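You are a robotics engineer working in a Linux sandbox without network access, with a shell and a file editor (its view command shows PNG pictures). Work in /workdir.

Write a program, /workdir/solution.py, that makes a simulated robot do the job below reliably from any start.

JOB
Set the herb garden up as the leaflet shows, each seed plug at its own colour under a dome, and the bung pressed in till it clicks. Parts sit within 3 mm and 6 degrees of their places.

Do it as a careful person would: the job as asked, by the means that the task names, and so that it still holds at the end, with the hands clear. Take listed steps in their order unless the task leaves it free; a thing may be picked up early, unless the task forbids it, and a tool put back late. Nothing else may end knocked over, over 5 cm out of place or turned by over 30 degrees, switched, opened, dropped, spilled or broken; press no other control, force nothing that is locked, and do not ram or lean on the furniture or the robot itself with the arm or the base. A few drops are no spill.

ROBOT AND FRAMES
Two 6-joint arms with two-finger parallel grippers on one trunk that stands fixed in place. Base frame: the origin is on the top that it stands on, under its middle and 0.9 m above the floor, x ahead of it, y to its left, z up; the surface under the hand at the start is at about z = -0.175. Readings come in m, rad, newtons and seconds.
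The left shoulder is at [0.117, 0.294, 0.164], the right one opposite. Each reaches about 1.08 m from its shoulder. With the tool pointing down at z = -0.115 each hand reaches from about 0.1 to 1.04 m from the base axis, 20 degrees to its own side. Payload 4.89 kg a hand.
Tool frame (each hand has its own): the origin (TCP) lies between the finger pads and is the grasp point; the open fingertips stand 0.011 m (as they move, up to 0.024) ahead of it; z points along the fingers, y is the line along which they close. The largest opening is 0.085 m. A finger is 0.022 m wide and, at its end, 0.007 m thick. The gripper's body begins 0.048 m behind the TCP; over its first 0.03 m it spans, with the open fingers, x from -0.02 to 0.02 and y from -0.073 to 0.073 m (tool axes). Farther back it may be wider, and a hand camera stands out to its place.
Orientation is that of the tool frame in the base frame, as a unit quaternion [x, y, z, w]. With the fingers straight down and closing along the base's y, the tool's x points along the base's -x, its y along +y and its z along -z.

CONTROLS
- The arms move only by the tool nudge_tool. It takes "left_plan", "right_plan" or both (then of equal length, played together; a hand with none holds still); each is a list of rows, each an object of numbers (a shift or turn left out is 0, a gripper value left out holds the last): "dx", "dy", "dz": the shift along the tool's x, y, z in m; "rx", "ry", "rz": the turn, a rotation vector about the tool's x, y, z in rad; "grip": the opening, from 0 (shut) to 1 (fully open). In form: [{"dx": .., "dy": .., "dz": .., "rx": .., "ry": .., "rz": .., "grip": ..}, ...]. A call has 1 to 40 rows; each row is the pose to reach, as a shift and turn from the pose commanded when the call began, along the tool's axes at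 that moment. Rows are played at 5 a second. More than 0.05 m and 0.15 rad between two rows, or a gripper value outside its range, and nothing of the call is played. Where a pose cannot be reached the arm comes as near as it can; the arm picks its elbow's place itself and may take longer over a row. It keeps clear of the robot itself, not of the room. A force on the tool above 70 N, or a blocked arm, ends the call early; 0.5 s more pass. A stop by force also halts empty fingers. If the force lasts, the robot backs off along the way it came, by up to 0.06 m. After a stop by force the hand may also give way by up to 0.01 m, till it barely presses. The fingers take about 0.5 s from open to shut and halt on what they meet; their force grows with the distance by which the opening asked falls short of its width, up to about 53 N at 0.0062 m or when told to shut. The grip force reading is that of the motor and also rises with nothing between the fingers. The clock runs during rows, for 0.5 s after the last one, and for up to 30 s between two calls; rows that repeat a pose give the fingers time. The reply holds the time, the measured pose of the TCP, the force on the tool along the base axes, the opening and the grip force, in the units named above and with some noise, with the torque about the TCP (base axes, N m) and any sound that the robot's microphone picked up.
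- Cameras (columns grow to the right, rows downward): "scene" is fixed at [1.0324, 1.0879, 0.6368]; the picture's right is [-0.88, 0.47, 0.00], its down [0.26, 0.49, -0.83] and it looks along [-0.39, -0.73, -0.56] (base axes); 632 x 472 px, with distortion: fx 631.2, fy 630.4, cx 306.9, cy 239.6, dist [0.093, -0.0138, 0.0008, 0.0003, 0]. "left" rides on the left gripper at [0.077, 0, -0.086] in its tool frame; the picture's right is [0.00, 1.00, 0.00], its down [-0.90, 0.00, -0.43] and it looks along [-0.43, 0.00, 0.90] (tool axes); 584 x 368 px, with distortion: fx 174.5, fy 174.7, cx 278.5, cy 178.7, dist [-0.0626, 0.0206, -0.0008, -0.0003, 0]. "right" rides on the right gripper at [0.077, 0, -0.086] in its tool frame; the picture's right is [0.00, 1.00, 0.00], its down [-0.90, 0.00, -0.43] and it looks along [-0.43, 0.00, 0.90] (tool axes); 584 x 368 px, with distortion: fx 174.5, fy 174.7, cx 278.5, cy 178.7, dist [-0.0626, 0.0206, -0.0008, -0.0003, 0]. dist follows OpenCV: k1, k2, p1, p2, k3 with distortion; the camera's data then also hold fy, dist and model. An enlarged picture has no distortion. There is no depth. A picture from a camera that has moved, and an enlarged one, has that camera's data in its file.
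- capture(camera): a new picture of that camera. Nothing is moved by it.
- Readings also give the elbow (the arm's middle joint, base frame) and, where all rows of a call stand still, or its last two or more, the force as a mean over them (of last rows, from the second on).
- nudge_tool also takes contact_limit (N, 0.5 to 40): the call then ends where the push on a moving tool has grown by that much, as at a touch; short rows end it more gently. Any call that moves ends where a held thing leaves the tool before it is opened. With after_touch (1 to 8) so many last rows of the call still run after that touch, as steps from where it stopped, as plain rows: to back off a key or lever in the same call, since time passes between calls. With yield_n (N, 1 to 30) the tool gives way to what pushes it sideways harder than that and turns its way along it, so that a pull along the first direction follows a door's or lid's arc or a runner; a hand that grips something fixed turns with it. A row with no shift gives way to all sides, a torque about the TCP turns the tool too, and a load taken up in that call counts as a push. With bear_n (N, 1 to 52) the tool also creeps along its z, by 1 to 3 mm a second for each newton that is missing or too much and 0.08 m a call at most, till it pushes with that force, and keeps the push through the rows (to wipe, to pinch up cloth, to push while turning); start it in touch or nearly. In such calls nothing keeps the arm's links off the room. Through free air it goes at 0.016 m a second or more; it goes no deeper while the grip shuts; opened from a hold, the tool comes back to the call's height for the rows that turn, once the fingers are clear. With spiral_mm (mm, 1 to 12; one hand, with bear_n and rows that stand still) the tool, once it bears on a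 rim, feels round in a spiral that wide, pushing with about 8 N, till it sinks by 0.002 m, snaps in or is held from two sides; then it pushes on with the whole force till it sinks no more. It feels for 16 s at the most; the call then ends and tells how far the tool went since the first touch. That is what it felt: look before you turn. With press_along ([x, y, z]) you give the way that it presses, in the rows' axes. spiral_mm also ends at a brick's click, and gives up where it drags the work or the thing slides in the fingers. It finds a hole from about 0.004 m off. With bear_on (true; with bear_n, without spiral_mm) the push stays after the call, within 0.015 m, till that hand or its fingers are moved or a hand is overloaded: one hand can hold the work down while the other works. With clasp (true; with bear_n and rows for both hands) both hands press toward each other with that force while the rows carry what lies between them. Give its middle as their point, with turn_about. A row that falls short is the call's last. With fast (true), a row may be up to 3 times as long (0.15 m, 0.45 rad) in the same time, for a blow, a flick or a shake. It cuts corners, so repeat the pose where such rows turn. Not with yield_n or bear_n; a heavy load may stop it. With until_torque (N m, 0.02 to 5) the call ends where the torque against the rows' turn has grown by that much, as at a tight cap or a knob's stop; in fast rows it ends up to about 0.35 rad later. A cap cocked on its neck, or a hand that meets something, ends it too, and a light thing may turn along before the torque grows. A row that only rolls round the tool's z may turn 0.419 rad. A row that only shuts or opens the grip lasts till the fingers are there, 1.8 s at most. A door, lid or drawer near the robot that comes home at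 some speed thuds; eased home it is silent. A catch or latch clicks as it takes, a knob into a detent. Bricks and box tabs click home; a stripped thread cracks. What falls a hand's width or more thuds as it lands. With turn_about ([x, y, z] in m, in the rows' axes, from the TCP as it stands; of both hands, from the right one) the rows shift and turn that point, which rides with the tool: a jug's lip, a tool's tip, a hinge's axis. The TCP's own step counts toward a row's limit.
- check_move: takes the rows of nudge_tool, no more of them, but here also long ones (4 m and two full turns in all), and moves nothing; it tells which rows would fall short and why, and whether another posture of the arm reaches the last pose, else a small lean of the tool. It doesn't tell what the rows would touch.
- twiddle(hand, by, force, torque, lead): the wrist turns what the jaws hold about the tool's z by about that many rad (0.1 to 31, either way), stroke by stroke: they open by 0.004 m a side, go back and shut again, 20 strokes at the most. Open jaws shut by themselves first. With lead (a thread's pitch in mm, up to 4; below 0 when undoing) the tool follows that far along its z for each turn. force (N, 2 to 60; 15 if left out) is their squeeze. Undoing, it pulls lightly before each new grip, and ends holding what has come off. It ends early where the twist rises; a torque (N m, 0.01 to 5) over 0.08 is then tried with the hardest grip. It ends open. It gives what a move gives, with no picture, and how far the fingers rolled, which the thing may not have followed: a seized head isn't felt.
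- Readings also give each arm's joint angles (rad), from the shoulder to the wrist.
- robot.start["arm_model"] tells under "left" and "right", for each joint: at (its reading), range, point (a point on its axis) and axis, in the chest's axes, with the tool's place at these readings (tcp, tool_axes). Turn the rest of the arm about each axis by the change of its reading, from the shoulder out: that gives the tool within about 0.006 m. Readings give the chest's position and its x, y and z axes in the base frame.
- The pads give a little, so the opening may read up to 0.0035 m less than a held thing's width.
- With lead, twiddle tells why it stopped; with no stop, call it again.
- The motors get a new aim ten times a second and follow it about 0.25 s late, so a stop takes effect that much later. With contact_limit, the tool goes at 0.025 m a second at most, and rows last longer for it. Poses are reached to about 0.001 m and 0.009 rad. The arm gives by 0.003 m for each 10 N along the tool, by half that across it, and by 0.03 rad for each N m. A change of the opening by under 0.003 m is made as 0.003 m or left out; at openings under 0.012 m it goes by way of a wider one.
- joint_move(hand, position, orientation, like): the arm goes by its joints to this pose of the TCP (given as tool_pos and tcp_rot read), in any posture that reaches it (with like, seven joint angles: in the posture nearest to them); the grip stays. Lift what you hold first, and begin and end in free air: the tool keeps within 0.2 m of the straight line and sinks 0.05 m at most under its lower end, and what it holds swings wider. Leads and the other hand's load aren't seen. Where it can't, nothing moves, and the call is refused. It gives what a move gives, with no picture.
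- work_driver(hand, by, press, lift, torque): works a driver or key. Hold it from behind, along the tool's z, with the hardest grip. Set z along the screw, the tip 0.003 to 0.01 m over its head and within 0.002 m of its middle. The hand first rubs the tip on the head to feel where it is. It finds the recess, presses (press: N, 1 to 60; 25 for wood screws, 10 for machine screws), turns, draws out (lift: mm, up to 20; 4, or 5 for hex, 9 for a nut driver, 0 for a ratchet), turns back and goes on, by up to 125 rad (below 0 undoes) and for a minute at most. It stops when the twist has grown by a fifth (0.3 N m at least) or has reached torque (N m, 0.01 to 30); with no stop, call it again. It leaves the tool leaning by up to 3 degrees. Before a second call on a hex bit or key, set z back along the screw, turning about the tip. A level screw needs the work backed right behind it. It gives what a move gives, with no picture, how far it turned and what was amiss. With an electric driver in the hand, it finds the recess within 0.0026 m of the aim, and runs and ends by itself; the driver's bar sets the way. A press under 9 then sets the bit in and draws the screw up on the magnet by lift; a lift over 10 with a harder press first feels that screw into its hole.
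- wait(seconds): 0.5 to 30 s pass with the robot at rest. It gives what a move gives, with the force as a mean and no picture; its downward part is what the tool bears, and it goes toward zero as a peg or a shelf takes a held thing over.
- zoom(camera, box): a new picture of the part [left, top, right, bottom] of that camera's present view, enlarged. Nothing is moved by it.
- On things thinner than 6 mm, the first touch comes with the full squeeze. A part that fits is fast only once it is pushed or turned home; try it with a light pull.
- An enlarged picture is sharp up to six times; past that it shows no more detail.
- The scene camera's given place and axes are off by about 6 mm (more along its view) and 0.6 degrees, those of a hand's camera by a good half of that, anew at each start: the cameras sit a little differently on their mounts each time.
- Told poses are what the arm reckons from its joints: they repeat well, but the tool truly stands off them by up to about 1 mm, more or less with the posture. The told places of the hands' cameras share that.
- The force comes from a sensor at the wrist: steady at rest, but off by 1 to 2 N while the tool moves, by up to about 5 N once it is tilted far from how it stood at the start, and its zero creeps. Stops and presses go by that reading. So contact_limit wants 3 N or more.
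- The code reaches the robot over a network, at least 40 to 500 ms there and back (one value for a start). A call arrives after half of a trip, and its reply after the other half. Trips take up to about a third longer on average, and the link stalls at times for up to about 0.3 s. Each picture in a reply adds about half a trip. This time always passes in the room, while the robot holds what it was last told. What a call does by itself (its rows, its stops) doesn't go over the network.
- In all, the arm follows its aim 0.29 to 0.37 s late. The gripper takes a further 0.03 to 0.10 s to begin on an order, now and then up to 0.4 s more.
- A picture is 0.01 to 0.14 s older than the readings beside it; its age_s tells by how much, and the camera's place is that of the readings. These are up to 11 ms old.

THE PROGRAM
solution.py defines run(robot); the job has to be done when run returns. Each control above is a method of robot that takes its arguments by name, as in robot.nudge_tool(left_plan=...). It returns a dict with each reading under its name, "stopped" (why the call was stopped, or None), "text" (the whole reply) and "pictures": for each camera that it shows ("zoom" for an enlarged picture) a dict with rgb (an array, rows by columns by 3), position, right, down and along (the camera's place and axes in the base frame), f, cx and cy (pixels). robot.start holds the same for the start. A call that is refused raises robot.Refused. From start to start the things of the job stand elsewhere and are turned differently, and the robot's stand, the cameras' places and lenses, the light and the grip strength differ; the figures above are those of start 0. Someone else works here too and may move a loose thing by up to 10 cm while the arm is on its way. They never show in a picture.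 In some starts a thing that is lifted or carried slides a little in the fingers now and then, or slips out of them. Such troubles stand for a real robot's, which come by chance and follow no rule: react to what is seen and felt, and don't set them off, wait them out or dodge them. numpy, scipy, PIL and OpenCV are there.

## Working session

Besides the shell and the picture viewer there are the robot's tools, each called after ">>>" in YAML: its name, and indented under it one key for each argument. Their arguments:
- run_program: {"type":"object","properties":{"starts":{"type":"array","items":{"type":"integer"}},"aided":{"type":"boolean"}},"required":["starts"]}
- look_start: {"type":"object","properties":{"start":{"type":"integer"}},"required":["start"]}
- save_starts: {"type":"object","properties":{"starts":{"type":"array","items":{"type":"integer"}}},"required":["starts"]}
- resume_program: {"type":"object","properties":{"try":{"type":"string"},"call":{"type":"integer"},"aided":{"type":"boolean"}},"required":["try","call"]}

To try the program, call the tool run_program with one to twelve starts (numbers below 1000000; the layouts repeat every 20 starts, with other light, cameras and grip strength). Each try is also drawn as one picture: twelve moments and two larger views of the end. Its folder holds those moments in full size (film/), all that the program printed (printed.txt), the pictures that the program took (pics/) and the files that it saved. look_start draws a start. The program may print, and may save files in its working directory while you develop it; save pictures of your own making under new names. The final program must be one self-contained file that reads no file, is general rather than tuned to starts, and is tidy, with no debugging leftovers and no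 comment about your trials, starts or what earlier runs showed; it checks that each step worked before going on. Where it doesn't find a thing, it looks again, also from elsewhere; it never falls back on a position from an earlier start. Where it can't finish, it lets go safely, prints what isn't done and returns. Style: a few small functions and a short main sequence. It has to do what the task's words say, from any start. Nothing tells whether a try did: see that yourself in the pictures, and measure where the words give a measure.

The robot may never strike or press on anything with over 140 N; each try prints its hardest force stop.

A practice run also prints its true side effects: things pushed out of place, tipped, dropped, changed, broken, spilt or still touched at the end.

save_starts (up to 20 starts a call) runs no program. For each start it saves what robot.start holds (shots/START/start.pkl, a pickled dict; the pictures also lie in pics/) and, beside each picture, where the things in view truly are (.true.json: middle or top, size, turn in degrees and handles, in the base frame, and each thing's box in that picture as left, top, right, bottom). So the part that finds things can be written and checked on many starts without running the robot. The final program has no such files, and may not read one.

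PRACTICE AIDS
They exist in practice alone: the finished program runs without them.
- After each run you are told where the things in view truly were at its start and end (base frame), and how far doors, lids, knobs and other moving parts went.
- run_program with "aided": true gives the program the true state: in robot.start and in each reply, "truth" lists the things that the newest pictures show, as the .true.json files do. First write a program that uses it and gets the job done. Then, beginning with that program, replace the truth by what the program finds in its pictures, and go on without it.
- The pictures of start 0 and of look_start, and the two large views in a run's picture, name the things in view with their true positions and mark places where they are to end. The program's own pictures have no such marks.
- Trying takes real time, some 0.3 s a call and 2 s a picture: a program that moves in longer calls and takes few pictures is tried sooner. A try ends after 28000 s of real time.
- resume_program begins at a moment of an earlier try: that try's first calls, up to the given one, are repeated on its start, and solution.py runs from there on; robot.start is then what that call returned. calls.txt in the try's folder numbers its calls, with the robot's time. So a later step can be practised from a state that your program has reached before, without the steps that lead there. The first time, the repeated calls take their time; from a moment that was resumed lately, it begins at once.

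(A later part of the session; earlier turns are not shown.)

```bash
cd /workdir && cat src/c_arm.py; cat src/d_job.py
```

```text
# ---------------------------------------------------------------- arms

DOWN = np.diag([-1., 1, -1, 1])
WIDEST = .0852
GIVE = np.array([.15, .15, .3]) * MM     # of a hand that points down, for each newton


def pointing(place, yaw, lean=0):
    """A tool frame that points down, leant about the line along which the fingers close."""
    return frame(place, (0, 0, yaw)) @ frame(turn=(0, lean, 0)) @ DOWN


def heading(pose):
    return np.arctan2(-pose[0, 1], pose[1, 1])


def lean_of(pose):
    return np.arctan2(pose[2, 0], -pose[2, 2])


def between(start, end, step, angle=.13):
    """Poses along the straight way from start (left out) to end."""
    change = inverse(start) @ end
    turn = turn_of(change)
    count = int(max(np.linalg.norm(change[:3, 3]) / step, np.linalg.norm(turn) / angle)) + 1
    return [start @ frame(change[:3, 3] * k / count, turn * k / count) for k in range(1, count + 1)]


def row(change):
    return dict(zip(('dx', 'dy', 'dz', 'rx', 'ry', 'rz'), np.r_[change[:3, 3], turn_of(change)].tolist()))


def gripper_balls(opening):
    """Balls (x, y, z, radius) that cover the gripper and its camera, in the tool frame."""
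    half, tip = opening / MM / 2, finger_reach(opening) / MM
    finger = [(half, tip), (half + 7, tip), (half + 13, tip - 7), (half + 13, tip - 18), (half + 13, tip - 29),
              (half + 13, tip - 40), (half + 22, tip - 43), (half + 31, tip - 47)]
    balls = [(x, side * y, z, 0) for x in (-11, 0, 11) for side in (-1, 1) for y, z in finger]
    balls += [(0, side * y, z, 20) for side in (-1, 1) for y, z in ((half + 14, tip - 62), (50, -70), (50, -92))]
    balls += [(0, 0, -70, 22), (0, 0, -115, 42), (-40, 0, -110, 28), (55, 0, -108, 30), (82, 0, -104, 32)]
    return np.array(balls) * MM


class Arm:
    """One arm. Both share the dictionary of newest readings."""

    def __init__(self, robot, name, readings):
        self.robot, self.name, self.readings = robot, name, readings
        self.side = 1 if name == 'left' else -1
        self.base = np.add(robot.start['chest position'], robot.start['arm_model'][name]['point'][0])
        self.correction = np.zeros(6)
        self.lens = View(robot.start['pictures'][name], self.pose, self.opening, np.zeros(6))
        self.mount = inverse(self.pose) @ self.lens.told
        self.rests = []                 # poses out of the other arm's way, each with its balls
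        self.held = self.hold = None    # the thing in the fingers and its frame in the tool's
        self.grasp = self.origin = None
        self.clicked = False

    @property
    def pose(self):
        result = frame(self.readings[self.name + '_tool_pos'])
        result[:3, :3] = Rotation.from_quat(self.readings[self.name + '_tcp_rot']).as_matrix()
        return result

    @property
    def opening(self):
        return self.readings[self.name + '_opening']

    @property
    def force(self):
        return np.array(self.readings[self.name + '_wrist_force'])

    def balls(self, tool, opening):
        """Balls that cover the arm with the tool at this pose, and the wrist's roll; None out of reach."""
        wrist = tool[:3, 3] - .242 * tool[:3, 2]
        span = wrist - self.base
        if np.hypot(*span[:2]) < .25:
            return None
        swing = np.arctan2(span[1], span[0]) + self.side * np.arcsin(.1333 / np.hypot(*span[:2]))
        out = np.array([np.cos(swing), np.sin(swing), 0])
        inward = self.side * np.cross(out, UP)
        link = self.side * np.cross(inward, tool[:3, 2])
        link /= np.linalg.norm(link)
        knuckle = wrist - .1 * link
        reach = complex((knuckle - self.base) @ out, knuckle[2] - self.base[2])
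        roll = np.arctan2(link @ tool[:3, 1], -link @ tool[:3, 0])
        if not .2 < abs(reach) < .8 or abs(roll) > 2.9:
            return None
        rise = np.angle(reach) + np.arccos((abs(reach) ** 2 + .425 ** 2 - .392 ** 2) / (2 * .425 * abs(reach)))
        elbow = self.base + .425 * (np.cos(rise) * out + np.sin(rise) * UP)
        limbs = [(wrist, tool[:3, 3] - .15 * tool[:3, 2], .05), (knuckle + .015 * inward, wrist, .058),
                 (knuckle - .15 * inward, knuckle, .058), (elbow, knuckle - .127 * inward, .058),
                 (self.base + .138 * inward, elbow + .138 * inward, .072), (self.base, self.base + .14 * inward, .075)]
        hand = gripper_balls(opening)
        return np.vstack([np.c_[carry(tool, hand[:, :3]), hand[:, 3]]]
                         + [np.c_[np.linspace(a, b, 6), np.full(6, r)] for a, b, r in limbs]), roll

    def sweep(self, start, end):
        """Poses along an arc round the arm's base, with the wrist rolling within its range."""
        def polar(pose):
            place = complex(*(pose[:2, 3] - self.base[:2]))
            swing = np.angle(place) + self.side * np.arcsin(min(.1333 / abs(place), 1))
            return np.r_[np.angle(place), abs(place), pose[2, 3], swing + wrap(heading(pose) - swing),
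                         turn_of(spin(-heading(pose)) @ pose @ DOWN)]
        a, b = polar(start), polar(end)
        change = abs(b - a)
        count = int(max((change[0] * max(a[1], b[1]) + change[1] + change[2]) / .04, change[3:].sum() / .135)) + 1
        return [frame((self.base[0] + r * np.cos(az), self.base[1] + r * np.sin(az), z), (0, 0, yaw))
                @ frame(turn=tilt) @ DOWN for az, r, z, yaw, *tilt in np.linspace(a, b, count + 1)[1:]]

    def nudge(self, rows, **options):
        before = self.pose
        reply = self.robot.nudge_tool(**{self.name + '_plan': rows}, **options)
        self.readings.update(reply)
        self.clicked |= any(sound in reply.get('heard', '') for sound in ('snap', 'click'))
        if self.held and not self.grasp.is_made(self.opening):
            kind, self.held = self.held.kind, None
            raise Slipped(Thing(kind, self.pose @ self.hold), Thing(kind, before @ self.hold))
        return reply

    def follow(self, poses, opening=None, **options):
        """Plays the poses and tells whether it got through them."""
        size = 38 if options else 20
        for first in range(0, len(poses), size):
            part = between(self.pose, poses[first], .045, .145) + poses[first + 1:first + size]
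            rows = [row(inverse(self.pose) @ pose) for pose in part]
            if opening is not None:
                rows[0]['grip'] = float(np.clip(opening / WIDEST, 0, 1))
            if self.nudge(rows, **options)['stopped'] or gap(self.pose, part[-1]) > 15 * MM:
                return False
        return True

    def move(self, goal, opening=None):
        return self.follow(between(self.pose, goal, .03) + [goal] * 2, opening)

    def settle(self, goal):
        """Moves to the goal and takes out what is left of the error."""
        for _ in range(3):
            if not self.move(goal) or (gap(self.pose, goal) < .3 * MM
                                       and np.linalg.norm(turn_of(inverse(goal) @ self.pose)) < .004):
                break

    def feel(self, goal, force, step=2 * MM):
        """Goes slowly to the goal and tells whether it met something on the way."""
        return not self.follow(between(self.pose, goal, step), contact_limit=force)

    def grip(self, opening):
        """Opens or shuts the fingers and tells whether that ran its course."""
        return not self.nudge([{'grip': float(np.clip(opening / WIDEST, 0, 1))}] * 2)['stopped']

    def wiggle(self):
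        """Feels round for the mouth of the hole on whose rim the held part stands."""
        self.nudge([{}] * 2, bear_n=10, spiral_mm=3, press_along=(-self.pose[2, :3]).tolist())

    def press(self):
        """Presses down ever harder until there is a click, and keeps the tool from wandering under the load."""
        spot, zero = self.pose[:3, 3], self.force

        def push(newtons):
            shift = GIVE * (self.force - zero - newtons * UP) + (spot - self.pose[:3, 3]) * (1, 1, 0)
            self.nudge([row(frame(shift @ self.pose[:3, :3]))] * 2)

        for newtons in range(7, 57, 7):
            if not self.clicked:
                push(newtons)
        push(0)
        push(0)

    def look(self, points=None):
        """A picture of the hand's camera, enlarged round the points if any are given."""
        if points is None:
            picture = self.robot.capture(camera=self.name)['pictures'][self.name]
        else:
            self.lens.told = self.pose @ self.mount
            size, pixels = self.lens.size, np.clip(self.lens.project(points), 0, self.lens.size)
            half = size * np.clip(((np.ptp(pixels, axis=0) + 12) / size).max(), 1 / 6, 1) / 2
            middle = np.clip((pixels.min(0) + pixels.max(0)) / 2, half, size - half)
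            box = np.rint(np.r_[middle - half, middle + half]).astype(int).tolist()
            picture = self.robot.zoom(camera=self.name, box=box)['pictures']['zoom']
        return View(picture, self.pose, self.opening, self.correction)

    def viewpoint(self, target, distance, yaw, lean=0):
        """The tool pose from which the camera sees the target clear of the fingers."""
        tool = pointing((0, 0, 0), yaw, lean)
        return frame(target - carry(tool @ self.mount, distance * np.array([0, -.34, .94]))) @ tool


# ---------------------------------------------------------------- the table

SMALL = ('pump', 'cup', 'dome', 'bung', *SEEDS)
BODY = Shape(cone('any', 60, 60, 0, 900), *[cone('any', 80, 80, 0, 230, 60, y) for y in (-420, 420)],
             block('any', 360, 3000, -900, -5))
HAND = len(gripper_balls(0))


class Bench:
    """The robot and what it knows of the table."""

    def __init__(self, robot):
        readings = dict(robot.start)
        self.arms = [Arm(robot, name, readings) for name in ('left', 'right')]
        self.loose, self.built, self.scenery = [], [], []
        self.missing = []   # loose things that are no longer where they were
        self.faint = []     # finds that a closer look did not bear out
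        self.spots = []     # level places where a part may be put down
        self.level = None

    @property
    def things(self):
        return self.loose + self.built + self.scenery

    def other(self, arm):
        return self.arms[arm.side > 0]

    def cost(self, arm, tool, opening, margin=7 * MM, ignore=None):
        """Near 0 for an easy pose with the margin clear all round, over 1 where something would be touched."""
        posture = arm.balls(tool, opening)
        if posture is None:
            return 9
        balls, roll = posture
        room = [(thing.distance(balls[:, :3]) - balls[:, 3]).min() for thing in self.things if thing is not ignore]
        room += [(BODY.distance(balls[:HAND + 18, :3]) - balls[:HAND + 18, 3]).min(),
                 max((apart(balls, parked) - .03 for _, parked in self.other(arm).rests), default=1),
                 (balls[:, 2] - balls[:, 3]).min() - self.level + margin / 2]
        return min(max(1 - min(room) / margin, 0), 8) + .02 * abs(roll) + .2 * max(abs(roll) - 2.5, 0)

    def travel(self, arm, goal, opening=None):
        """Up, across above everything on the way, and down to the goal. Tells whether the hand got there."""
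        start = arm.pose
        load = gripper_balls(arm.opening)[:48:4, :3]
        if arm.held:
            load = np.vstack([load, carry(arm.hold, arm.held.shape.rims[::2, :3])])

        def route(height):
            ends = [raised(pose, max(height - pose[2, 3], 0)) for pose in (start, goal)]
            return ends[:1] + arm.sweep(*ends)

        def is_clear(poses, limit):
            points = np.vstack([carry(pose, load) for pose in poses])
            return (points[:, 2].min() > self.level + .072
                    and all(thing.distance(points).min() > .022 for thing in self.loose + self.built)
                    and all(self.cost(arm, pose, arm.opening) < limit for pose in poses[1:]))

        heights = np.arange(min(start[2, 3], goal[2, 3]), self.level + .42, .02)
        limits = (max(min(self.cost(arm, goal, arm.opening), .9) + .1, .5), .7)
        routes = (route(height) for limit, height in product(limits, heights) if is_clear(route(height), limit))
        poses = next(routes, None)
        if poses is None:
            return False
        self.make_way(arm, poses + [goal])
        if gap(arm.pose, start) > .02:
            return self.travel(arm, goal, opening)
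        poses = between(start, poses[0], .03) + poses + poses[-1:] + between(poses[-1], goal, .03) + [goal] * 2
        arm.follow(poses, opening)
        if 'passed its limit' in (arm.readings['stopped'] or ''):
            self.scenery.append(Thing('obstacle', frame(arm.pose[:3, 3])))
        return gap(arm.pose, goal) < 6 * MM

    def make_way(self, arm, poses, mutual=True):
        """Sends the other arm to a rest from which it does not hinder these poses."""
        other = self.other(arm)
        needed = np.vstack([posture[0] for pose in poses if (posture := arm.balls(pose, .085))] or [[9] * 4])
        rest, _ = max(other.rests, key=lambda rest: min(apart(needed, rest[1]), .08) - .01 * gap(rest[0], other.pose))
        if gap(other.pose, rest) > .02:
            tops = [raised(other.pose, rise) for rise in np.linspace(max(rest[2, 3] - other.pose[2, 3], 0), 0, 12)]
            top = next((pose for pose in tops if other.balls(pose, .085)), tops[-1])
            route = between(other.pose, top, .035) + [top] + other.sweep(top, rest) + [rest]
            if mutual and any(gap(arm.pose, pose) < .02 for pose, _ in arm.rests):
                self.make_way(other, route, False)
            other.follow(route)

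    def survey(self):
        """Finds the table, the leaflet and the tank, trues both cameras and notes the loose parts."""
        guess, views = self.arms[0].pose[2, 3] - .32, []
        for arm in self.arms:
            top = raised(arm.pose, .1)
            for yaw in (0, -1.4, 1.4):
                arm.move(top @ spin(yaw))
                views.append(arm.look())
        self.level = table_height(views, guess) - 4 * MM
        self.scenery = [thing for thing in find('leaflet', views, self.level, 20)
                        if thing.score > .25 and thing.pose[0, 3] > .12][:1]
        tank = next(iter(find('tank', views, self.level, 3)), None)
        if tank is None:
            raise Stuck('the tank was not found')
        self.built = [tank]
        for arm in self.arms:
            rests = [frame(arm.base * (1, 1, 0), (0, 0, arm.side * swing)) @ pointing((.44, 0, self.level + .4), 0)
                     for swing in (-.2, 0, .3, .6, .9)]
            rests = [pose for pose in rests if self.cost(arm, pose, .085, .025) < .5] or rests[:1]
            arm.rests = [(pose, arm.balls(pose, .085)[0]) for pose in rests]
        for arm in self.arms:
            self.true_camera(arm, tank)
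        self.level = tank.pose[2, 3]
        ring = [carry(tank.pose @ spin(k * PI / 12), (.2, 0, 0)) for k in range(24)]
        self.spots = sorted(ring, key=lambda spot: patchiness(views, spot))[:8]
        for leaflet in self.scenery[:1]:
            fit(leaflet, views, (12, 8, 4), STANDING + (0, 0, 0, .02, 0, 0, 0, 0))
            self.scenery.append(Thing('lee', leaflet.pose @ inverse(leaflet.shape.stance)))
        views = [view.without([tank]) for view in views]
        for kind in GRASPS:
            found = find(kind, views, self.level + 3 * MM, 8 if kind in ('cup', 'dome', 'post') else 4)
            self.note(thing for thing in found if thing.score > .22)
        self.take_stock()
        return tank

    def take_stock(self):
        """Looks closer at the crowd of small parts and at faint finds. The tall post must be known from the outset."""
        crowd = np.median([thing.middle for thing in self.loose if thing.kind in SMALL] or [self.guide.middle], axis=0)
        if view := self.visit(crowd, .36, .16):
            self.scan(view, SMALL, crowd, .22)
        self.faint = sorted((thing for thing in self.loose if not thing.is_distinct), key=lambda thing: -thing.score)
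        self.loose = [thing for thing in self.loose if thing.is_distinct]
        for thing in self.faint:
            if thing.kind in self.lacking and (view := self.visit(thing.middle, .36, .16)):
                self.scan(view, self.lacking, thing.middle, .22)
        self.candidates('post')

    @property
    def lacking(self):
        return Counter(KIT) - Counter(thing.kind for thing in self.loose + self.built)

    def true_camera(self, arm, tank):
        """Fits the camera's mounting to pictures of the tank from several sides."""
        views, middle = [], carry(tank.pose, (0, .01, .05))
        for yaw, lean in ((-1.9, .35), (-.6, -.35), (.6, .35), (1.9, -.35)):
            poses = [arm.viewpoint(middle, .3, yaw * turn, lean * tilt) for turn in (1, .6) for tilt in (1, -1, 0)]
            pose = next((pose for pose in poses if self.cost(arm, pose, .085, .02) < .5), None)
            if pose is not None and self.travel(arm, pose):
                views.append(arm.look(tank.points()))
        if len(views) < 2 or fit(tank, views, (20, 12, 8, 5, 3, 2, 1.5, 1), STANDING, camera=arm.correction).score < .3:
            raise Stuck('the tank could not be measured')

    def note(self, found):
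        """Enters finds among the loose things, in the stead of what was noted at their places."""
        def weight(thing):
            return thing.score * (1.5 if thing.shape.turns == 1 or thing.tilt > .3 else 1)

        for thing in sorted(found, key=weight):
            if self.is_in_range(thing.middle) and not self.is_on_garden(thing):
                rivals = [other for other in self.loose if thing.overlaps(other) or other.overlaps(thing)]
                if all((other.kind == thing.kind and other.tilt < .3) or weight(other) < weight(thing)
                       for other in rivals):
                    self.loose = [other for other in self.loose if other not in rivals] + [thing]

    def scan(self, view, kinds, centre, reach):
        for kind in kinds:
            found = find(kind, [view], self.level + 3 * MM, 5, centre, reach)
            self.note(thing for thing in found if thing.is_distinct)

    def visit(self, target, distance, reach, lean=0):
        """A picture of the target's surroundings, taken by an empty hand; None if neither gets there."""
        def effort(way):
            arm, pose = way
            return (self.cost(arm, pose, arm.opening, .02) + gap(arm.pose, pose) / 5 + abs(pose[1, 3] - arm.base[1]) / 4
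                    + abs(wrap(heading(pose) - heading(arm.pose))) / 30)

        ways = [(arm, arm.viewpoint(target, distance, yaw, lean))
                for arm in self.arms if not arm.held for yaw in np.arange(-3, 3.1, .5)]
        for arm, pose in sorted(ways, key=effort)[:3]:
            if self.cost(arm, pose, arm.opening, .02) < .6 and self.travel(arm, pose):
                return arm.look(around(target, reach))
        return None

    def stereo(self, target, distance, reach):
        """Pictures of the target from two sides, as far as they can be had."""
        return [view for lean in (.35, -.35) if (view := self.visit(target, distance, reach, lean))]

    def is_possible(self, thing):
        """Whether the thing rests on something and runs into nothing."""
        points = thing.points()
        foot = points[:, 2].min() - self.level
        gaps = {other: other.distance(points) for other in self.things}
        hollow = ('deck', 'cup') if thing.kind in SEEDS else ('deck',)
        is_borne = foot < 17 * MM or min(map(min, gaps.values())) < 4 * MM
        return (is_borne and foot > -5 * MM and self.is_in_range(thing.middle)
                and all(np.mean(gaps[other] < -2 * MM) < .1 for other in gaps if other.kind not in hollow))

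    def recheck(self, views, centre):
        """Follows the loose things round the centre; those that are gone are noted as missing."""
        for thing in [thing for thing in self.loose if np.linalg.norm(thing.middle - centre) < .16]:
            others = [other for other in self.built + self.loose if other is not thing]
            if any(view.sample(view.clear, thing.points())[1].all() for view in views):
                seen = fit(copy(thing), [view.plain() for view in views], (8, 4, 2, 1), LOOSE, others)
                if seen.score > .3:
                    thing.pose = seen.pose
                else:
                    self.miss(thing)

    def guesses(self, last, views, reach):
        """The poses in which a thing may lie near its last one, the likeliest first."""
        known, guide = self.built + self.loose, self.guide
        views = [view.without(known) for view in views]
        floors = [self.level + 3 * MM]
        if guide.distance(np.r_[last.middle[:2], guide.middle[2]]) < reach + .04:
            floors.append(guide.pose[2, 3] + (6 if guide.kind == 'deck' else 12) * MM)
        count = 6 if reach > .1 else 14
        found = [thing for view, floor in product(views, floors)
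                 for thing in find_fallen(last.kind, view, np.r_[last.middle[:2], floor], reach, count)]
        found += [last] if views else []
        for thing in found:
            fit(thing, views, (8, 5, 3, 1.5, 1, .6), FALLEN, self.built)
            steady = min(abs(thing.tilt - tilt) for tilt in (0, 1.37, 1.53, PI)) < .1
            thing.score = all_round(thing, views, known) * (1 if steady else .87)
            if thing.kind in ('pump', *SEEDS) and reach < .1:
                thing.score *= .5 + .5 * np.mean([tip_shown(thing, view, known) for view in views])
        return sorted(filter(self.is_possible, found), key=lambda thing: -thing.score)

    def seek(self, last):
        """Looks for a thing that may now lie in any way near its last pose: first widely, then closely."""
        centre, span, spots = np.r_[last.middle[:2], self.level + .03], last.shape.span, []
        views = self.stereo(centre, .29, .15)
        self.recheck(views, centre)
        for rough in self.guesses(copy(last), views, .16):
            is_new = all(np.linalg.norm(rough.middle - spot) > .035 for spot in spots)
            if is_new and rough.score > .15 and len(spots) < 3:
                spots.append(rough.middle)
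                views = self.stereo(rough.middle, .18 + span, 1.3 * span + .015)
                for thing in self.guesses(rough, views, span / 2 + .01)[:1]:
                    if thing.score > .4:
                        thing.sought = True
                        self.loose.append(thing)
                        return True
        return False

    def miss(self, thing):
        """Strikes the thing off, to be looked for afresh; as a last resort if it may have been a false find."""
        self.loose = [other for other in self.loose if other is not thing]
        (self.missing if thing.score > .5 or thing.sought else self.faint).append(thing)

    def candidates(self, kind):
        """The loose things of a kind. While none is known, the hands look over the table bit by bit."""
        def known():
            return [thing for thing in self.loose if thing.kind == kind]

        for thing in [thing for thing in self.missing if thing.kind == kind]:
            if kind in self.lacking:
                self.missing.remove(thing)
                self.seek(thing)
        centre = self.built[0].pose[:3, 3]
        stations = [spot for spot in ground(centre, .42, .21, self.level).reshape(-1, 3) if self.is_in_range(spot, .5)]
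        stations.sort(key=lambda spot: np.linalg.norm(spot - centre))
        for spot in stations:
            if not known() and (view := self.visit(spot, .38, .16)):
                self.scan(view, self.lacking, spot, .22)
        for spot in [thing.pose[:3, 3] for thing in self.faint if thing.kind == kind] + stations:
            if not known():
                self.seek(Thing(kind, frame(spot)))
        return known()

    def is_in_range(self, point, reach=.6):
        """Whether the point is on the open table round the tank."""
        spot = np.r_[point[:2], self.level + .01]
        return (np.linalg.norm(spot - self.built[0].pose[:3, 3]) < reach and spot[0] > -.05
                and all(solid.distance(spot) > 0 for solid in (BODY, *self.scenery)))

    def is_on_garden(self, thing):
        return (abs(carry(inverse(self.built[0].pose), thing.middle)[:2]) < (.14, .08)).all()

    def take(self, thing):
        """Strikes the thing off, and remembers the level place that it leaves free."""
        self.loose.remove(thing)
        foot = thing.points()[:, 2].min()
        if foot < self.level + 8 * MM and thing.kind != 'post' and not self.is_on_garden(thing):
            offsets = [(-.06, 0, 0), (0, 0, 0), (.06, 0, 0)] if thing.kind == 'deck' else [thing.shape.middle]
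            self.spots += [np.r_[spot[:2], foot] for spot in carry(thing.pose, offsets)]

    def free_spots(self, thing):
        """Level places near the thing with much room round them."""
        def room(spot):
            return min(other.distance(spot + .02 * UP) for other in self.things if other is not thing)

        spots = sorted(self.spots, key=lambda spot: min(room(spot), .11) - .1 * np.linalg.norm(spot - thing.middle))
        return [spot for spot in spots[-6:] if room(spot) > .03]

    @property
    def guide(self):
        """The part by which the garden is followed."""
        return next((thing for thing in self.built if thing.kind == 'deck'), self.built[0])

    def track(self, view, cover=()):
        """Follows the garden by its deck, should it have been nudged. Tells whether it is still about there."""
        guide = self.guide
        seen, others = Thing(guide.kind, guide.pose), [thing for thing in (*self.built, *cover) if thing is not guide]
        if guide.kind == 'deck':
            fit(seen, [view], (4, 2, 1, .6), SEATED, others=others)
        if judge(seen, [view], others, .03) < (.33 if guide.kind == 'deck' else .12):
            return False
        self.shift(seen.pose @ inverse(guide.pose))
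        return True

    def shift(self, change):
        for thing in self.built:
            thing.pose = change @ thing.pose

    def regard(self):
        """A picture of the whole garden, which is searched for and measured anew."""
        tank, guide = self.built[0], self.guide
        for distance, reach in ((.3, .14), (.38, .22), (.44, .3)):
            view = self.visit(guide.pose[:3, 3], distance, reach)
            for seen in find(guide.kind, [view], guide.pose[2, 3], 4, guide.pose[:3, 3], .3) if view else ():
                seen.pose[2, 3] = guide.pose[2, 3]
                others = [Thing(thing.kind, seen.pose @ inverse(guide.pose) @ thing.pose)
                          for thing in self.built if thing is not guide]
                if fit(seen, [view], (4, 2, 1, .6), SEATED, others=others).score > .4:
                    self.shift(seen.pose @ inverse(guide.pose))
                    fit(tank, [view], (1.5, 1, .6), SEATED, others=self.built[1:])
                    return view
        raise Stuck('the garden was lost from sight')


def apart(balls, others):
    return (np.linalg.norm(balls[:, None, :3] - others[:, :3], axis=2) - balls[:, 3:] - others[:, 3]).min()
```

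```bash
cd /workdir && cat src/e_main.py
```

```text
# ---------------------------------------------------------------- grasps

# where the fingertips go on an upright part (y, z), its width there, and the opening that grips it
GRASPS = {'pump': (0, 19, 32, 27), 'deck': (-29, 9, 12, 5), 'cup': (0, 34, 36, 30.5), 'dome': (0, 5, 44, 39),
          'bung': (0, 13, 22, 13), 'post': (0, 100, 16, 9), 'lamp': (0, 5, 30, 21),
          **{seed: (0, 42, 17, 12.5) for seed in SEEDS}}
# the same for one that has toppled (z, width, opening)
WAISTS = {'pump': (18, 32, 27), 'cup': (31.5, 44, 38), 'dome': (10, 44, 39), 'bung': (13, 22, 15), 'post': (112, 16, 9),
          **{seed: (33, 24.5, 18.5) for seed in SEEDS}}
LEANS = (-.8, -.55, 0, .55, .8, 1.05)
HOVER = 25 * MM
TAMPED = ('post', 'lamp')   # square parts, which may stick part of the way in


@dataclass
class Grasp:
    """The tool's frame in the part's, the part's width and the opening that grips it."""
    tool: np.ndarray
    width: float
    shut: float
    cost: float
    seats: bool     # whether the part can be put in its place when held so

    @property
    def open(self):
        return self.width + 9 * MM

    def is_made(self, opening):
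        return max(self.shut + 1.2 * MM, self.width - 5.5 * MM) < opening < self.width + 3 * MM


@dataclass(eq=False)
class Place:
    """Where a part belongs: its offset from its host, and how far it slides in (mm)."""
    kind: str
    host: 'Place'
    offset: tuple
    depth: float
    thing: Thing = None

    def poses(self):
        """The poses in which the part sits right."""
        seat = self.host.thing.pose @ frame(np.array(self.offset) * MM)
        count = SHAPES[self.kind].turns or 24
        return [seat @ spin(2 * PI * k / count) for k in range(count)]

    def nearest(self, pose):
        """The right pose that is least turned from this one."""
        seat = min(self.poses(), key=lambda seat: np.linalg.norm(turn_of(inverse(seat) @ pose)))
        return seat if SHAPES[self.kind].turns else seat @ spin(turn_of(inverse(seat) @ pose)[2])


@dataclass
class Plan:
    """A way to pick a thing up. With a rest, the tool pose for that, the thing is first put down the right way up."""
    cost: float
    arm: Arm
    thing: Thing
    grasp: Grasp
    rest: np.ndarray = None

    @property
    def tool(self):
        return self.thing.pose @ self.grasp.tool


def upright_grasps(thing):
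    """Grasps from above the part's top. Steeply leant ones only serve to draw a round part out of a tight corner."""
    y, z, width, shut = np.array(GRASPS[thing.kind]) * MM
    count = {0: 24, 1: 2, 4: 4}[thing.shape.turns]
    for lean, turn in product((0, .17, -.17, .35, -.35, .55, -.55, .8, -.8), range(count)):
        tool = pointing((0, y, z + (4 + 11 * min(abs(lean), .35)) * MM), PI / 2 + 2 * PI * turn / count, lean)
        yield Grasp(tool @ frame((0, 0, 4 * MM - finger_reach(width))), width, shut, abs(lean) + thing.tilt / 2,
                    abs(lean) < .4 or thing.shape.turns > 0)


def waist_grasps(thing):
    """Grasps across a toppled part, with the fingers closing along a level line."""
    z, width, shut = np.array(WAISTS[thing.kind]) * MM
    waist, axis = carry(thing.pose, z * UP), thing.pose[:3, 2]
    room = waist[2] - thing.points()[:, 2].min() - 2 * MM
    for turn, lean in product(np.arange(0, 2 * PI, PI if abs(axis[2]) < .97 else PI / 6), LEANS):
        beyond = min((room - 11 * MM * abs(np.sin(lean))) / np.cos(lean), 7 * MM)
        tool = pointing(waist, np.arctan2(axis[1], axis[0]) + turn, lean) @ frame((0, 0, beyond - finger_reach(width)))
        yield Grasp(inverse(thing.pose) @ tool, width, shut, .6, thing.kind == 'post')


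def end_grasps(thing):
    """Grasps on both ends of a part that lies too close to something to be taken by its waist."""
    length, axis = 2 * thing.shape.middle[2], thing.pose[:3, 2]
    for turn, lean in product((PI / 2, -PI / 2), (0, .3, -.3)):
        tips = pointing(thing.middle, np.arctan2(axis[1], axis[0]) + turn, lean)
        tool = tips @ frame((0, 0, 5 * MM - finger_reach(length)))
        yield Grasp(inverse(thing.pose) @ tool, length, length - 6 * MM, .8, False)


def grasps(thing):
    if thing.tilt < .8:
        yield from upright_grasps(thing)
    if thing.tilt > .3 and thing.kind in WAISTS:
        yield from waist_grasps(thing)
    if abs(thing.tilt - PI / 2) < .35 and not thing.shape.turns:
        yield from end_grasps(thing)


def overlook(tool, height):
    """A pose above and beside the tool's, leant but little, from which the camera sees past the fingers."""
    ahead = np.interp(lean_of(tool), (.35, .8), (.025, .11))
    place = tool[:3, 3] + carry(spin(heading(tool)), (ahead, .02, height))
    return pointing(place, heading(tool), np.clip(lean_of(tool), -.35, .35))


def pick_height(bench, thing, tool):
    return max(bench.level + .1, thing.points()[:, 2].max() + .045) + .024 - tool[2, 3]


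def way_cost(bench, arm, tool, height, grasp, ignore=None):
    """The cost of going down to a pose with the fingers just open, and of looking at it from above."""
    if tool[2, 2] > -.45:
        return 9
    poses = [tool, raised(tool, height / 3), raised(tool, height * 2 / 3), overlook(tool, height)]
    costs = [bench.cost(arm, pose, grasp.open, ignore=ignore) for pose in poses]
    return max(costs) if max(costs[2:]) < 1 else 9


def pick_cost(bench, plan):
    return way_cost(bench, plan.arm, plan.tool, pick_height(bench, plan.thing, plan.tool), plan.grasp, plan.thing)


def best_seat(bench, arm, place, hold, grasp):
    """The cost and tool pose of the easiest way to seat a part that is held so."""
    return min(((way_cost(bench, arm, tool, place.depth * MM + 2 * HOVER, grasp, place.host.thing), tool)
                for tool in (seat @ inverse(hold) for seat in place.poses())), key=lambda way: way[0])


def righting_cost(bench, arm, part, opening, ignore):
    """The cost of leaning over the top of a lying part, as a hand must that is to stand it up."""
    yaw = np.arctan2(part.pose[1, 2], part.pose[0, 2])
    return min(bench.cost(arm, pointing(part.middle + .02 * UP, yaw + turn, lean), opening, .02, ignore)
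               for turn, lean in ((0, .8), (PI, -.8)))


def best_rest(bench, plan):
    """The cost and tool pose of the best way to put a toppled part down: upright, or else at least lying free."""
    thing, arm, lean = plan.thing, plan.arm, lean_of(plan.tool)
    axis = (spin(-heading(plan.tool)) @ thing.pose)[:3, 2]
    leans = {tilt: lean + wrap(tilt - np.arctan2(axis[0], axis[2])) for tilt in (0, PI / 2, -PI / 2)}
    if abs(axis[1]) > .7:
        leans = {PI / 2: 0}
    ways = [(9, None)]
    for tilt in [tilt for tilt in leans if LEANS[0] - .05 < leans[tilt] < LEANS[-1] + .05]:
        for spot, yaw in product(bench.free_spots(thing), np.arange(8) * PI / 4):
            tool = pointing((0, 0, 0), yaw, leans[tilt])
            part = Thing(thing.kind, tool @ inverse(plan.grasp.tool))
            tool[:3, 3] = spot - (*part.middle[:2], part.points()[:, 2].min())
            cost = way_cost(bench, arm, tool, .09, plan.grasp, thing) + .1 * gap(tool, plan.tool)
            if tilt:
                part.pose = tool @ inverse(plan.grasp.tool)
                cost += .8 + min(righting_cost(bench, arm, part, plan.grasp.open, thing), 1)
            ways.append((cost + .3 * abs(tool[1, 3] - arm.base[1]), tool))
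    return min(ways, key=lambda way: way[0])


def best_plan(bench, things, place, failed):
    """The arm, thing and grasp that serve best both to pick the part and to put it down again, if there are any."""
    plans = [Plan(0, arm, thing, grasp) for thing in things for arm in bench.arms for grasp in grasps(thing)]
    for plan in plans:
        plan.cost = (bench.cost(plan.arm, plan.tool, plan.grasp.open, ignore=plan.thing) + plan.grasp.cost
                     + .3 * abs(plan.tool[1, 3] - plan.arm.base[1]) + 2 * max(.55 - plan.thing.score, 0)
                     + sum(.9 * np.exp(-3 * np.linalg.norm((plan.tool - tool)[:3] * (1, 1, 1, 50))) for tool in failed))
    best, endings = Plan(6, None, None, None), {}
    for plan in sorted(plans, key=lambda plan: plan.cost):
        if plan.cost + .03 > best.cost:
            break
        way = plan.arm, plan.thing, *plan.grasp.tool[0 if plan.thing.shape.turns else 2:].round(3).flat
        if way not in endings:      # it is the same for all turns about a round part's axis
            endings[way] = ((best_seat(bench, plan.arm, place, inverse(plan.grasp.tool), plan.grasp)[0], None)
                            if plan.grasp.seats else best_rest(bench, plan))
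        cost, plan.rest = endings[way]
        plan.cost += max(pick_cost(bench, plan) - .06, 0) + max(cost - .06, 0)
        best = min(best, plan, key=lambda plan: plan.cost)
    return best if best.arm else None


# ---------------------------------------------------------------- picking and placing

def inspect(bench, arm, thing):
    """Measures the thing and notes its neighbours. If it has gone or may have toppled, looks for it and says so."""
    last, centre, upright = copy(thing), thing.middle, thing.tilt < .3
    view = arm.look(np.vstack([thing.points(), around(centre, .07)]))
    bench.loose.remove(thing)
    fit(thing, [view.plain()], (8, 4, 2, 1, .6), LOOSE if upright else LYING, bench.built)
    bench.scan(view, SMALL, centre, .11)
    rivals = [other.score for other in bench.loose if other.kind != thing.kind and other.overlaps(thing)]
    if thing.score < (.42 if upright else .3) or judge(thing, [view], bench.built) < max(rivals, default=0):
        bench.scan(arm.look(), [thing.kind], centre, .25)
        if not any(other.kind == thing.kind and np.linalg.norm(other.middle - centre) < .15 for other in bench.loose):
            bench.miss(last)
        return False
    bench.loose = [other for other in bench.loose if not other.overlaps(thing)]
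    if thing.sought or thing.kind == 'dome' or thing.score > .6:
        bench.loose.append(thing)
        return True
    thing.sought = True
    if not bench.seek(thing):
        bench.loose.append(thing)
    return False


def pick(bench, plan):
    """Carries out the plan if the thing is where it was expected. Tells whether the hand holds it."""
    arm, thing, grasp = plan.arm, plan.thing, plan.grasp
    aimed, expected, height = plan.tool, pick_cost(bench, plan), pick_height(bench, thing, plan.tool)
    if not bench.travel(arm, overlook(aimed, height), grasp.open) or not inspect(bench, arm, thing):
        return False
    if gap(plan.tool, aimed) > 12 * MM or pick_cost(bench, plan) > max(expected + .2, .5):
        return False
    above, outlook = raised(plan.tool, height), arm.pose
    if arm.move(above) and gap(arm.pose, above) < 3 * MM:
        arm.settle(raised(above, -30 * MM))
        if not arm.feel(plan.tool, 4, 4 * MM) or gap(arm.pose, plan.tool) < 2.5 * MM:
            if arm.grip(grasp.shut) and grasp.is_made(arm.opening):
                bench.take(thing)
                arm.held, arm.grasp, arm.origin, arm.hold = thing, grasp, arm.pose, inverse(arm.pose) @ thing.pose
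                arm.hold[1, 3] = inverse(grasp.tool)[1, 3]
                return True
            arm.grip(grasp.open)
            bench.miss(thing)
        arm.move(above)
    arm.move(outlook)
    return False


def let_go(arm):
    """Opens the fingers and draws the hand up clear of the part."""
    part, arm.held, tool = arm.held, None, arm.pose
    part.pose = tool @ arm.hold
    arm.grip(arm.grasp.open)
    height = part.points()[:, 2].max() + .07 - tool[2, 3]
    arm.follow(between(tool, raised(tool, height), .015) + [raised(tool, height)])
    arm.move(overlook(tool, height))
    return part


def put_down(bench, arm, rest):
    """Sets the held part down by touch: at the rest, or where it is if the way there is barred."""
    bench.travel(arm, raised(rest, .03))
    foot = Thing(arm.held.kind, arm.pose @ arm.hold).points()[:, 2].min()
    arm.feel(raised(arm.pose, bench.level - .01 - foot), 4)
    return let_go(arm)


def fetch(bench, place):
    """Picks a part for the place, standing it up first if need be, and returns the arm that holds it."""
    failed = []
    for _ in range(16):
        things = bench.candidates(place.kind)
        if not things:
            raise Stuck(f'no {place.kind} was found')
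        astray = [thing for thing in things if bench.is_on_garden(thing)]
        plan = best_plan(bench, astray or things, place, failed)
        if plan is None:
            for thing in astray or things:
                bench.miss(thing)
        elif not pick(bench, plan):
            failed.append(plan.tool)
        elif plan.rest is None:
            return plan.arm
        else:
            bench.seek(put_down(bench, plan.arm, plan.rest))
    raise Stuck(f'the {place.kind} could not be picked up')


def measure_hold(arm, view):
    """Measures the held part, which may have slid or tipped in the fingers."""
    pads, expected = arm.pose @ frame((0, 0, .015)), arm.pose @ arm.hold
    kind, angular = arm.held.kind, arm.held.shape.turns > 0
    widths = (4, 2, 1, .6, .4) if angular else (8, 4, 2, 1, .6, .4)
    fits = [fit(Thing(kind, pads @ frame(turn=(0, tip, 0)) @ inverse(pads) @ expected), [view.plain()], widths, IN_HAND,
                pivot=pads) for tip in ((0, -.07, .07, -.14, .14, -.21, .21) if angular else (0,))]
    best = max(fits, key=lambda part: part.score - np.linalg.norm(turn_of(inverse(expected) @ part.pose)) / 2)
    if best.score > .3:
        arm.hold = inverse(arm.pose) @ best.pose
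    arm.held.pose, arm.held.score = arm.pose @ arm.hold, best.score


def measure(bench, arm, place, tool):
    """Measures the held part and its place. Returns the tool pose that seats it, and whether the garden was seen."""
    part, host = arm.held, place.host.thing
    mouth = raised(place.nearest(tool @ arm.hold), place.depth * MM)[:3, 3]
    view = arm.look(np.vstack([carry(arm.pose @ arm.hold, part.shape.rims[:, :3]), around(mouth, .045)]))
    measure_hold(arm, view)
    seen = bench.track(view, [part])
    if seen and host.kind in ('cup', 'post'):
        lean = .02 * (host.kind == 'post')
        others = [thing for thing in bench.built + [part] if thing is not host]
        again = fit(Thing(host.kind, host.pose), [view], (2, 1, .6), (MM, MM, 0, lean, lean, .01, 0, 0), others)
        host.pose = again.pose if again.score > .3 else host.pose
    return place.nearest(tool @ arm.hold) @ inverse(arm.hold), seen


def press_home(bench, arm, place, tool):
    """Presses the bung till it clicks. A new grip, a quarter turn round, sets straight one that has gone askew."""
    home = place.nearest(tool @ arm.hold)
    across = min((home @ spin(turn) @ inverse(arm.hold) for turn in (PI / 2, -PI / 2)),
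                 key=lambda pose: bench.cost(arm, pose, arm.grasp.open, ignore=place.host.thing))
    arm.press()
    for pose in (across, tool, across):
        if arm.clicked:
            return
        part, arm.held = arm.held, None
        arm.grip(arm.grasp.open)
        arm.settle(raised(pose, 5 * MM))
        arm.held = part
        arm.grip(arm.grasp.shut)
        arm.press()
    if not arm.clicked:
        let_go(arm)
        raise Stuck('the bung would not click')


def ease_in(bench, arm, place, tool):
    """Lowers the part by touch, feeling round for the mouth if it lands on the rim. Tells whether it went in."""
    def is_within(height):
        return arm.pose[2, 3] < tool[2, 3] + height * MM

    arm.clicked = False
    above, below = raised(tool, (place.depth + 4) * MM), raised(tool, -8 * MM)
    if arm.feel(above, 8, 5 * MM):
        return False
    arm.settle(above)
    if not arm.feel(below, 5):
        return False
    if place.kind == 'bung':
        press_home(bench, arm, place, tool)
        return True
    enough = 11 if place.kind in TAMPED else 2.5
    if not is_within(2.5):
        arm.feel(below, 15 if place.kind in TAMPED else 10, MM)
    if not is_within(enough):
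        arm.wiggle()
    return is_within(enough)


def seat(bench, arm, place):
    """Carries the held part to its place and puts it in. Tells whether that worked."""
    height = place.depth * MM + HOVER
    for attempt in range(3):
        if attempt:
            bench.regard()
        cost, tool = best_seat(bench, arm, place, arm.hold, arm.grasp)
        if cost > 6 or not bench.travel(arm, raised(tool, height)):
            continue
        for _ in range(3):
            aimed, (tool, seen) = tool, measure(bench, arm, place, tool)
            if gap(tool, aimed) < 2.5 * MM:
                break
            arm.move(raised(tool, height))
        if attempt and arm.held.score < .3:
            break
        if attempt or (seen and arm.held.score > .3):
            if ease_in(bench, arm, place, tool):
                return True
            arm.move(raised(tool, height))
    return False


def tamp(bench, arm, place):
    """Presses a part home with the shut fingers."""
    top = carry(place.poses()[0], (SHAPES[place.kind].rims[:, 2].max() + finger_reach(0)) * UP)
    turn = min(np.arange(-2, 3) * PI / 4,
               key=lambda turn: bench.cost(arm, pointing(top, heading(arm.pose) + turn), 0) + abs(turn) / 10)
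    tool = pointing(top, heading(arm.pose) + turn)
    if bench.travel(arm, raised(tool, .035), 0):
        arm.feel(raised(tool, -8 * MM), 18, 3 * MM)
        arm.move(raised(tool, .035))
        arm.move(overlook(tool, .05), .04)


def sits_right(bench, views, place, part):
    """Whether the pictures show the part in its place."""
    for view in views:
        bench.track(view, [part])
    views = [view.plain() for view in views]
    part.pose = right = place.poses()[0]
    fit(part, views, (5, 2.5, 1, .6), PLACED, bench.built)
    error = inverse(right) @ part.pose
    if (part.score < (.27 if part.kind == 'lamp' else .4) or abs(error[2, 3]) > 3 * MM
            or gap(right, part.pose) > 6 * MM or np.linalg.norm(turn_of(error)) > .1):
        return False
    part.pose = frame((*error[:2, 3] @ right[:2, :2].T, 0)) @ right
    fit(part, views, (1.5, 1, .6), SEATED, bench.built)
    if part.kind == 'deck':
        bench.shift(part.pose @ inverse(right))
    return True


def sits_right_from_two_sides(bench, place, part):
    bench.built.append(part)
    views = bench.stereo(part.middle, .18 + part.shape.span, part.shape.span + .04)
    bench.built.remove(part)
    return bool(views) and sits_right(bench, views, place, part)


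def finish(bench, arm, place):
    """Lets go of a part that has gone in and checks it. Tells whether it sits right; if not, it is looked for."""
    part = let_go(arm)
    if part.kind in TAMPED:
        tamp(bench, arm, place)
    view = arm.look(np.vstack([part.points(), around(part.middle, .05)]))
    if sits_right(bench, [view], place, part) or sits_right_from_two_sides(bench, place, part):
        place.thing = part
        bench.built.append(part)
        return True
    bench.seek(part)
    return False


def mend(bench, place):
    """Makes sure that a part is still in its place, and puts it back if it is not."""
    bench.built.remove(place.thing)
    if sits_right_from_two_sides(bench, place, place.thing):
        bench.built.append(place.thing)
    else:
        bench.seek(place.thing)
        assemble(bench, place)


def assemble(bench, place):
    """Fetches a part, seats it and checks it. One that falls or sits badly is looked for and taken again."""
    for attempt in range(6):
        if attempt and place.kind == 'lamp':
            mend(bench, place.host)
        try:
            arm = fetch(bench, place)
            if not seat(bench, arm, place):
                bench.seek(put_down(bench, arm, arm.origin))
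            elif finish(bench, arm, place):
                return
        except Slipped as slip:
            any(map(bench.seek, slip.args))
    raise Stuck(f'the {place.kind} does not sit right')


def colours_of(view, deck):
    """The seed colour that is marked beside each hole."""
    hues = [np.angle(np.mean(np.exp(1j * np.radians(view.sample(view.hsv[..., 0], carry(
        deck.pose, [((x + k) * MM, y * MM, 6 * MM) for k in range(-10, 11, 2)]))[0])))) for x, y in MARKS]
    return max(permutations(SEEDS), key=lambda seeds: sum(np.cos(hue - np.radians(COLOURS[seed][0]))
                                                          for hue, seed in zip(hues, seeds)))


def steps(bench):
    """The places in the leaflet's order."""
    tank = Place('tank', None, (0, 0, 0), 0, bench.survey())
    yield Place('pump', tank, (*CRADLE, 12), 10)
    bench.regard()
    yield (deck := Place('deck', tank, (0, 0, 62), 8))
    seeds = colours_of(bench.regard(), deck.thing)
    cups = [Place('cup', deck, (*hole, -24), 30) for hole in HOLES]
    yield from cups
    for cup, seed in zip(cups, seeds):
        yield Place(seed, cup, (0, 0, 3), 39)
    for cup in cups:
        yield Place('dome', cup, (0, 0, 32.5), 26)
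    yield Place('bung', deck, (*BUNG_HOLE, 0), 6)
    yield (post := Place('post', tank, (*SOCKET, 45), 25))
    yield Place('lamp', post, (0, 0, 125), 20)


def park(bench):
    """Sets down whatever is still held and takes both hands up and aside."""
    for arm in sorted(bench.arms, key=lambda arm: arm.held is None):
        if arm.held:
            with suppress(Slipped):
                put_down(bench, arm, arm.origin)
        if arm.rests:
            bench.travel(arm, arm.rests[len(arm.rests) // 2][0])


def run(robot):
    bench = Bench(robot)
    try:
        for place in steps(bench):
            assemble(bench, place)
    except (Stuck, robot.Refused) as reason:
        left = Counter(KIT) - Counter(thing.kind for thing in bench.built)
        print(f'Stopped: {reason}. Not done:', ', '.join(f'{count} x {kind}' for kind, count in left.items()))
    park(bench)
```

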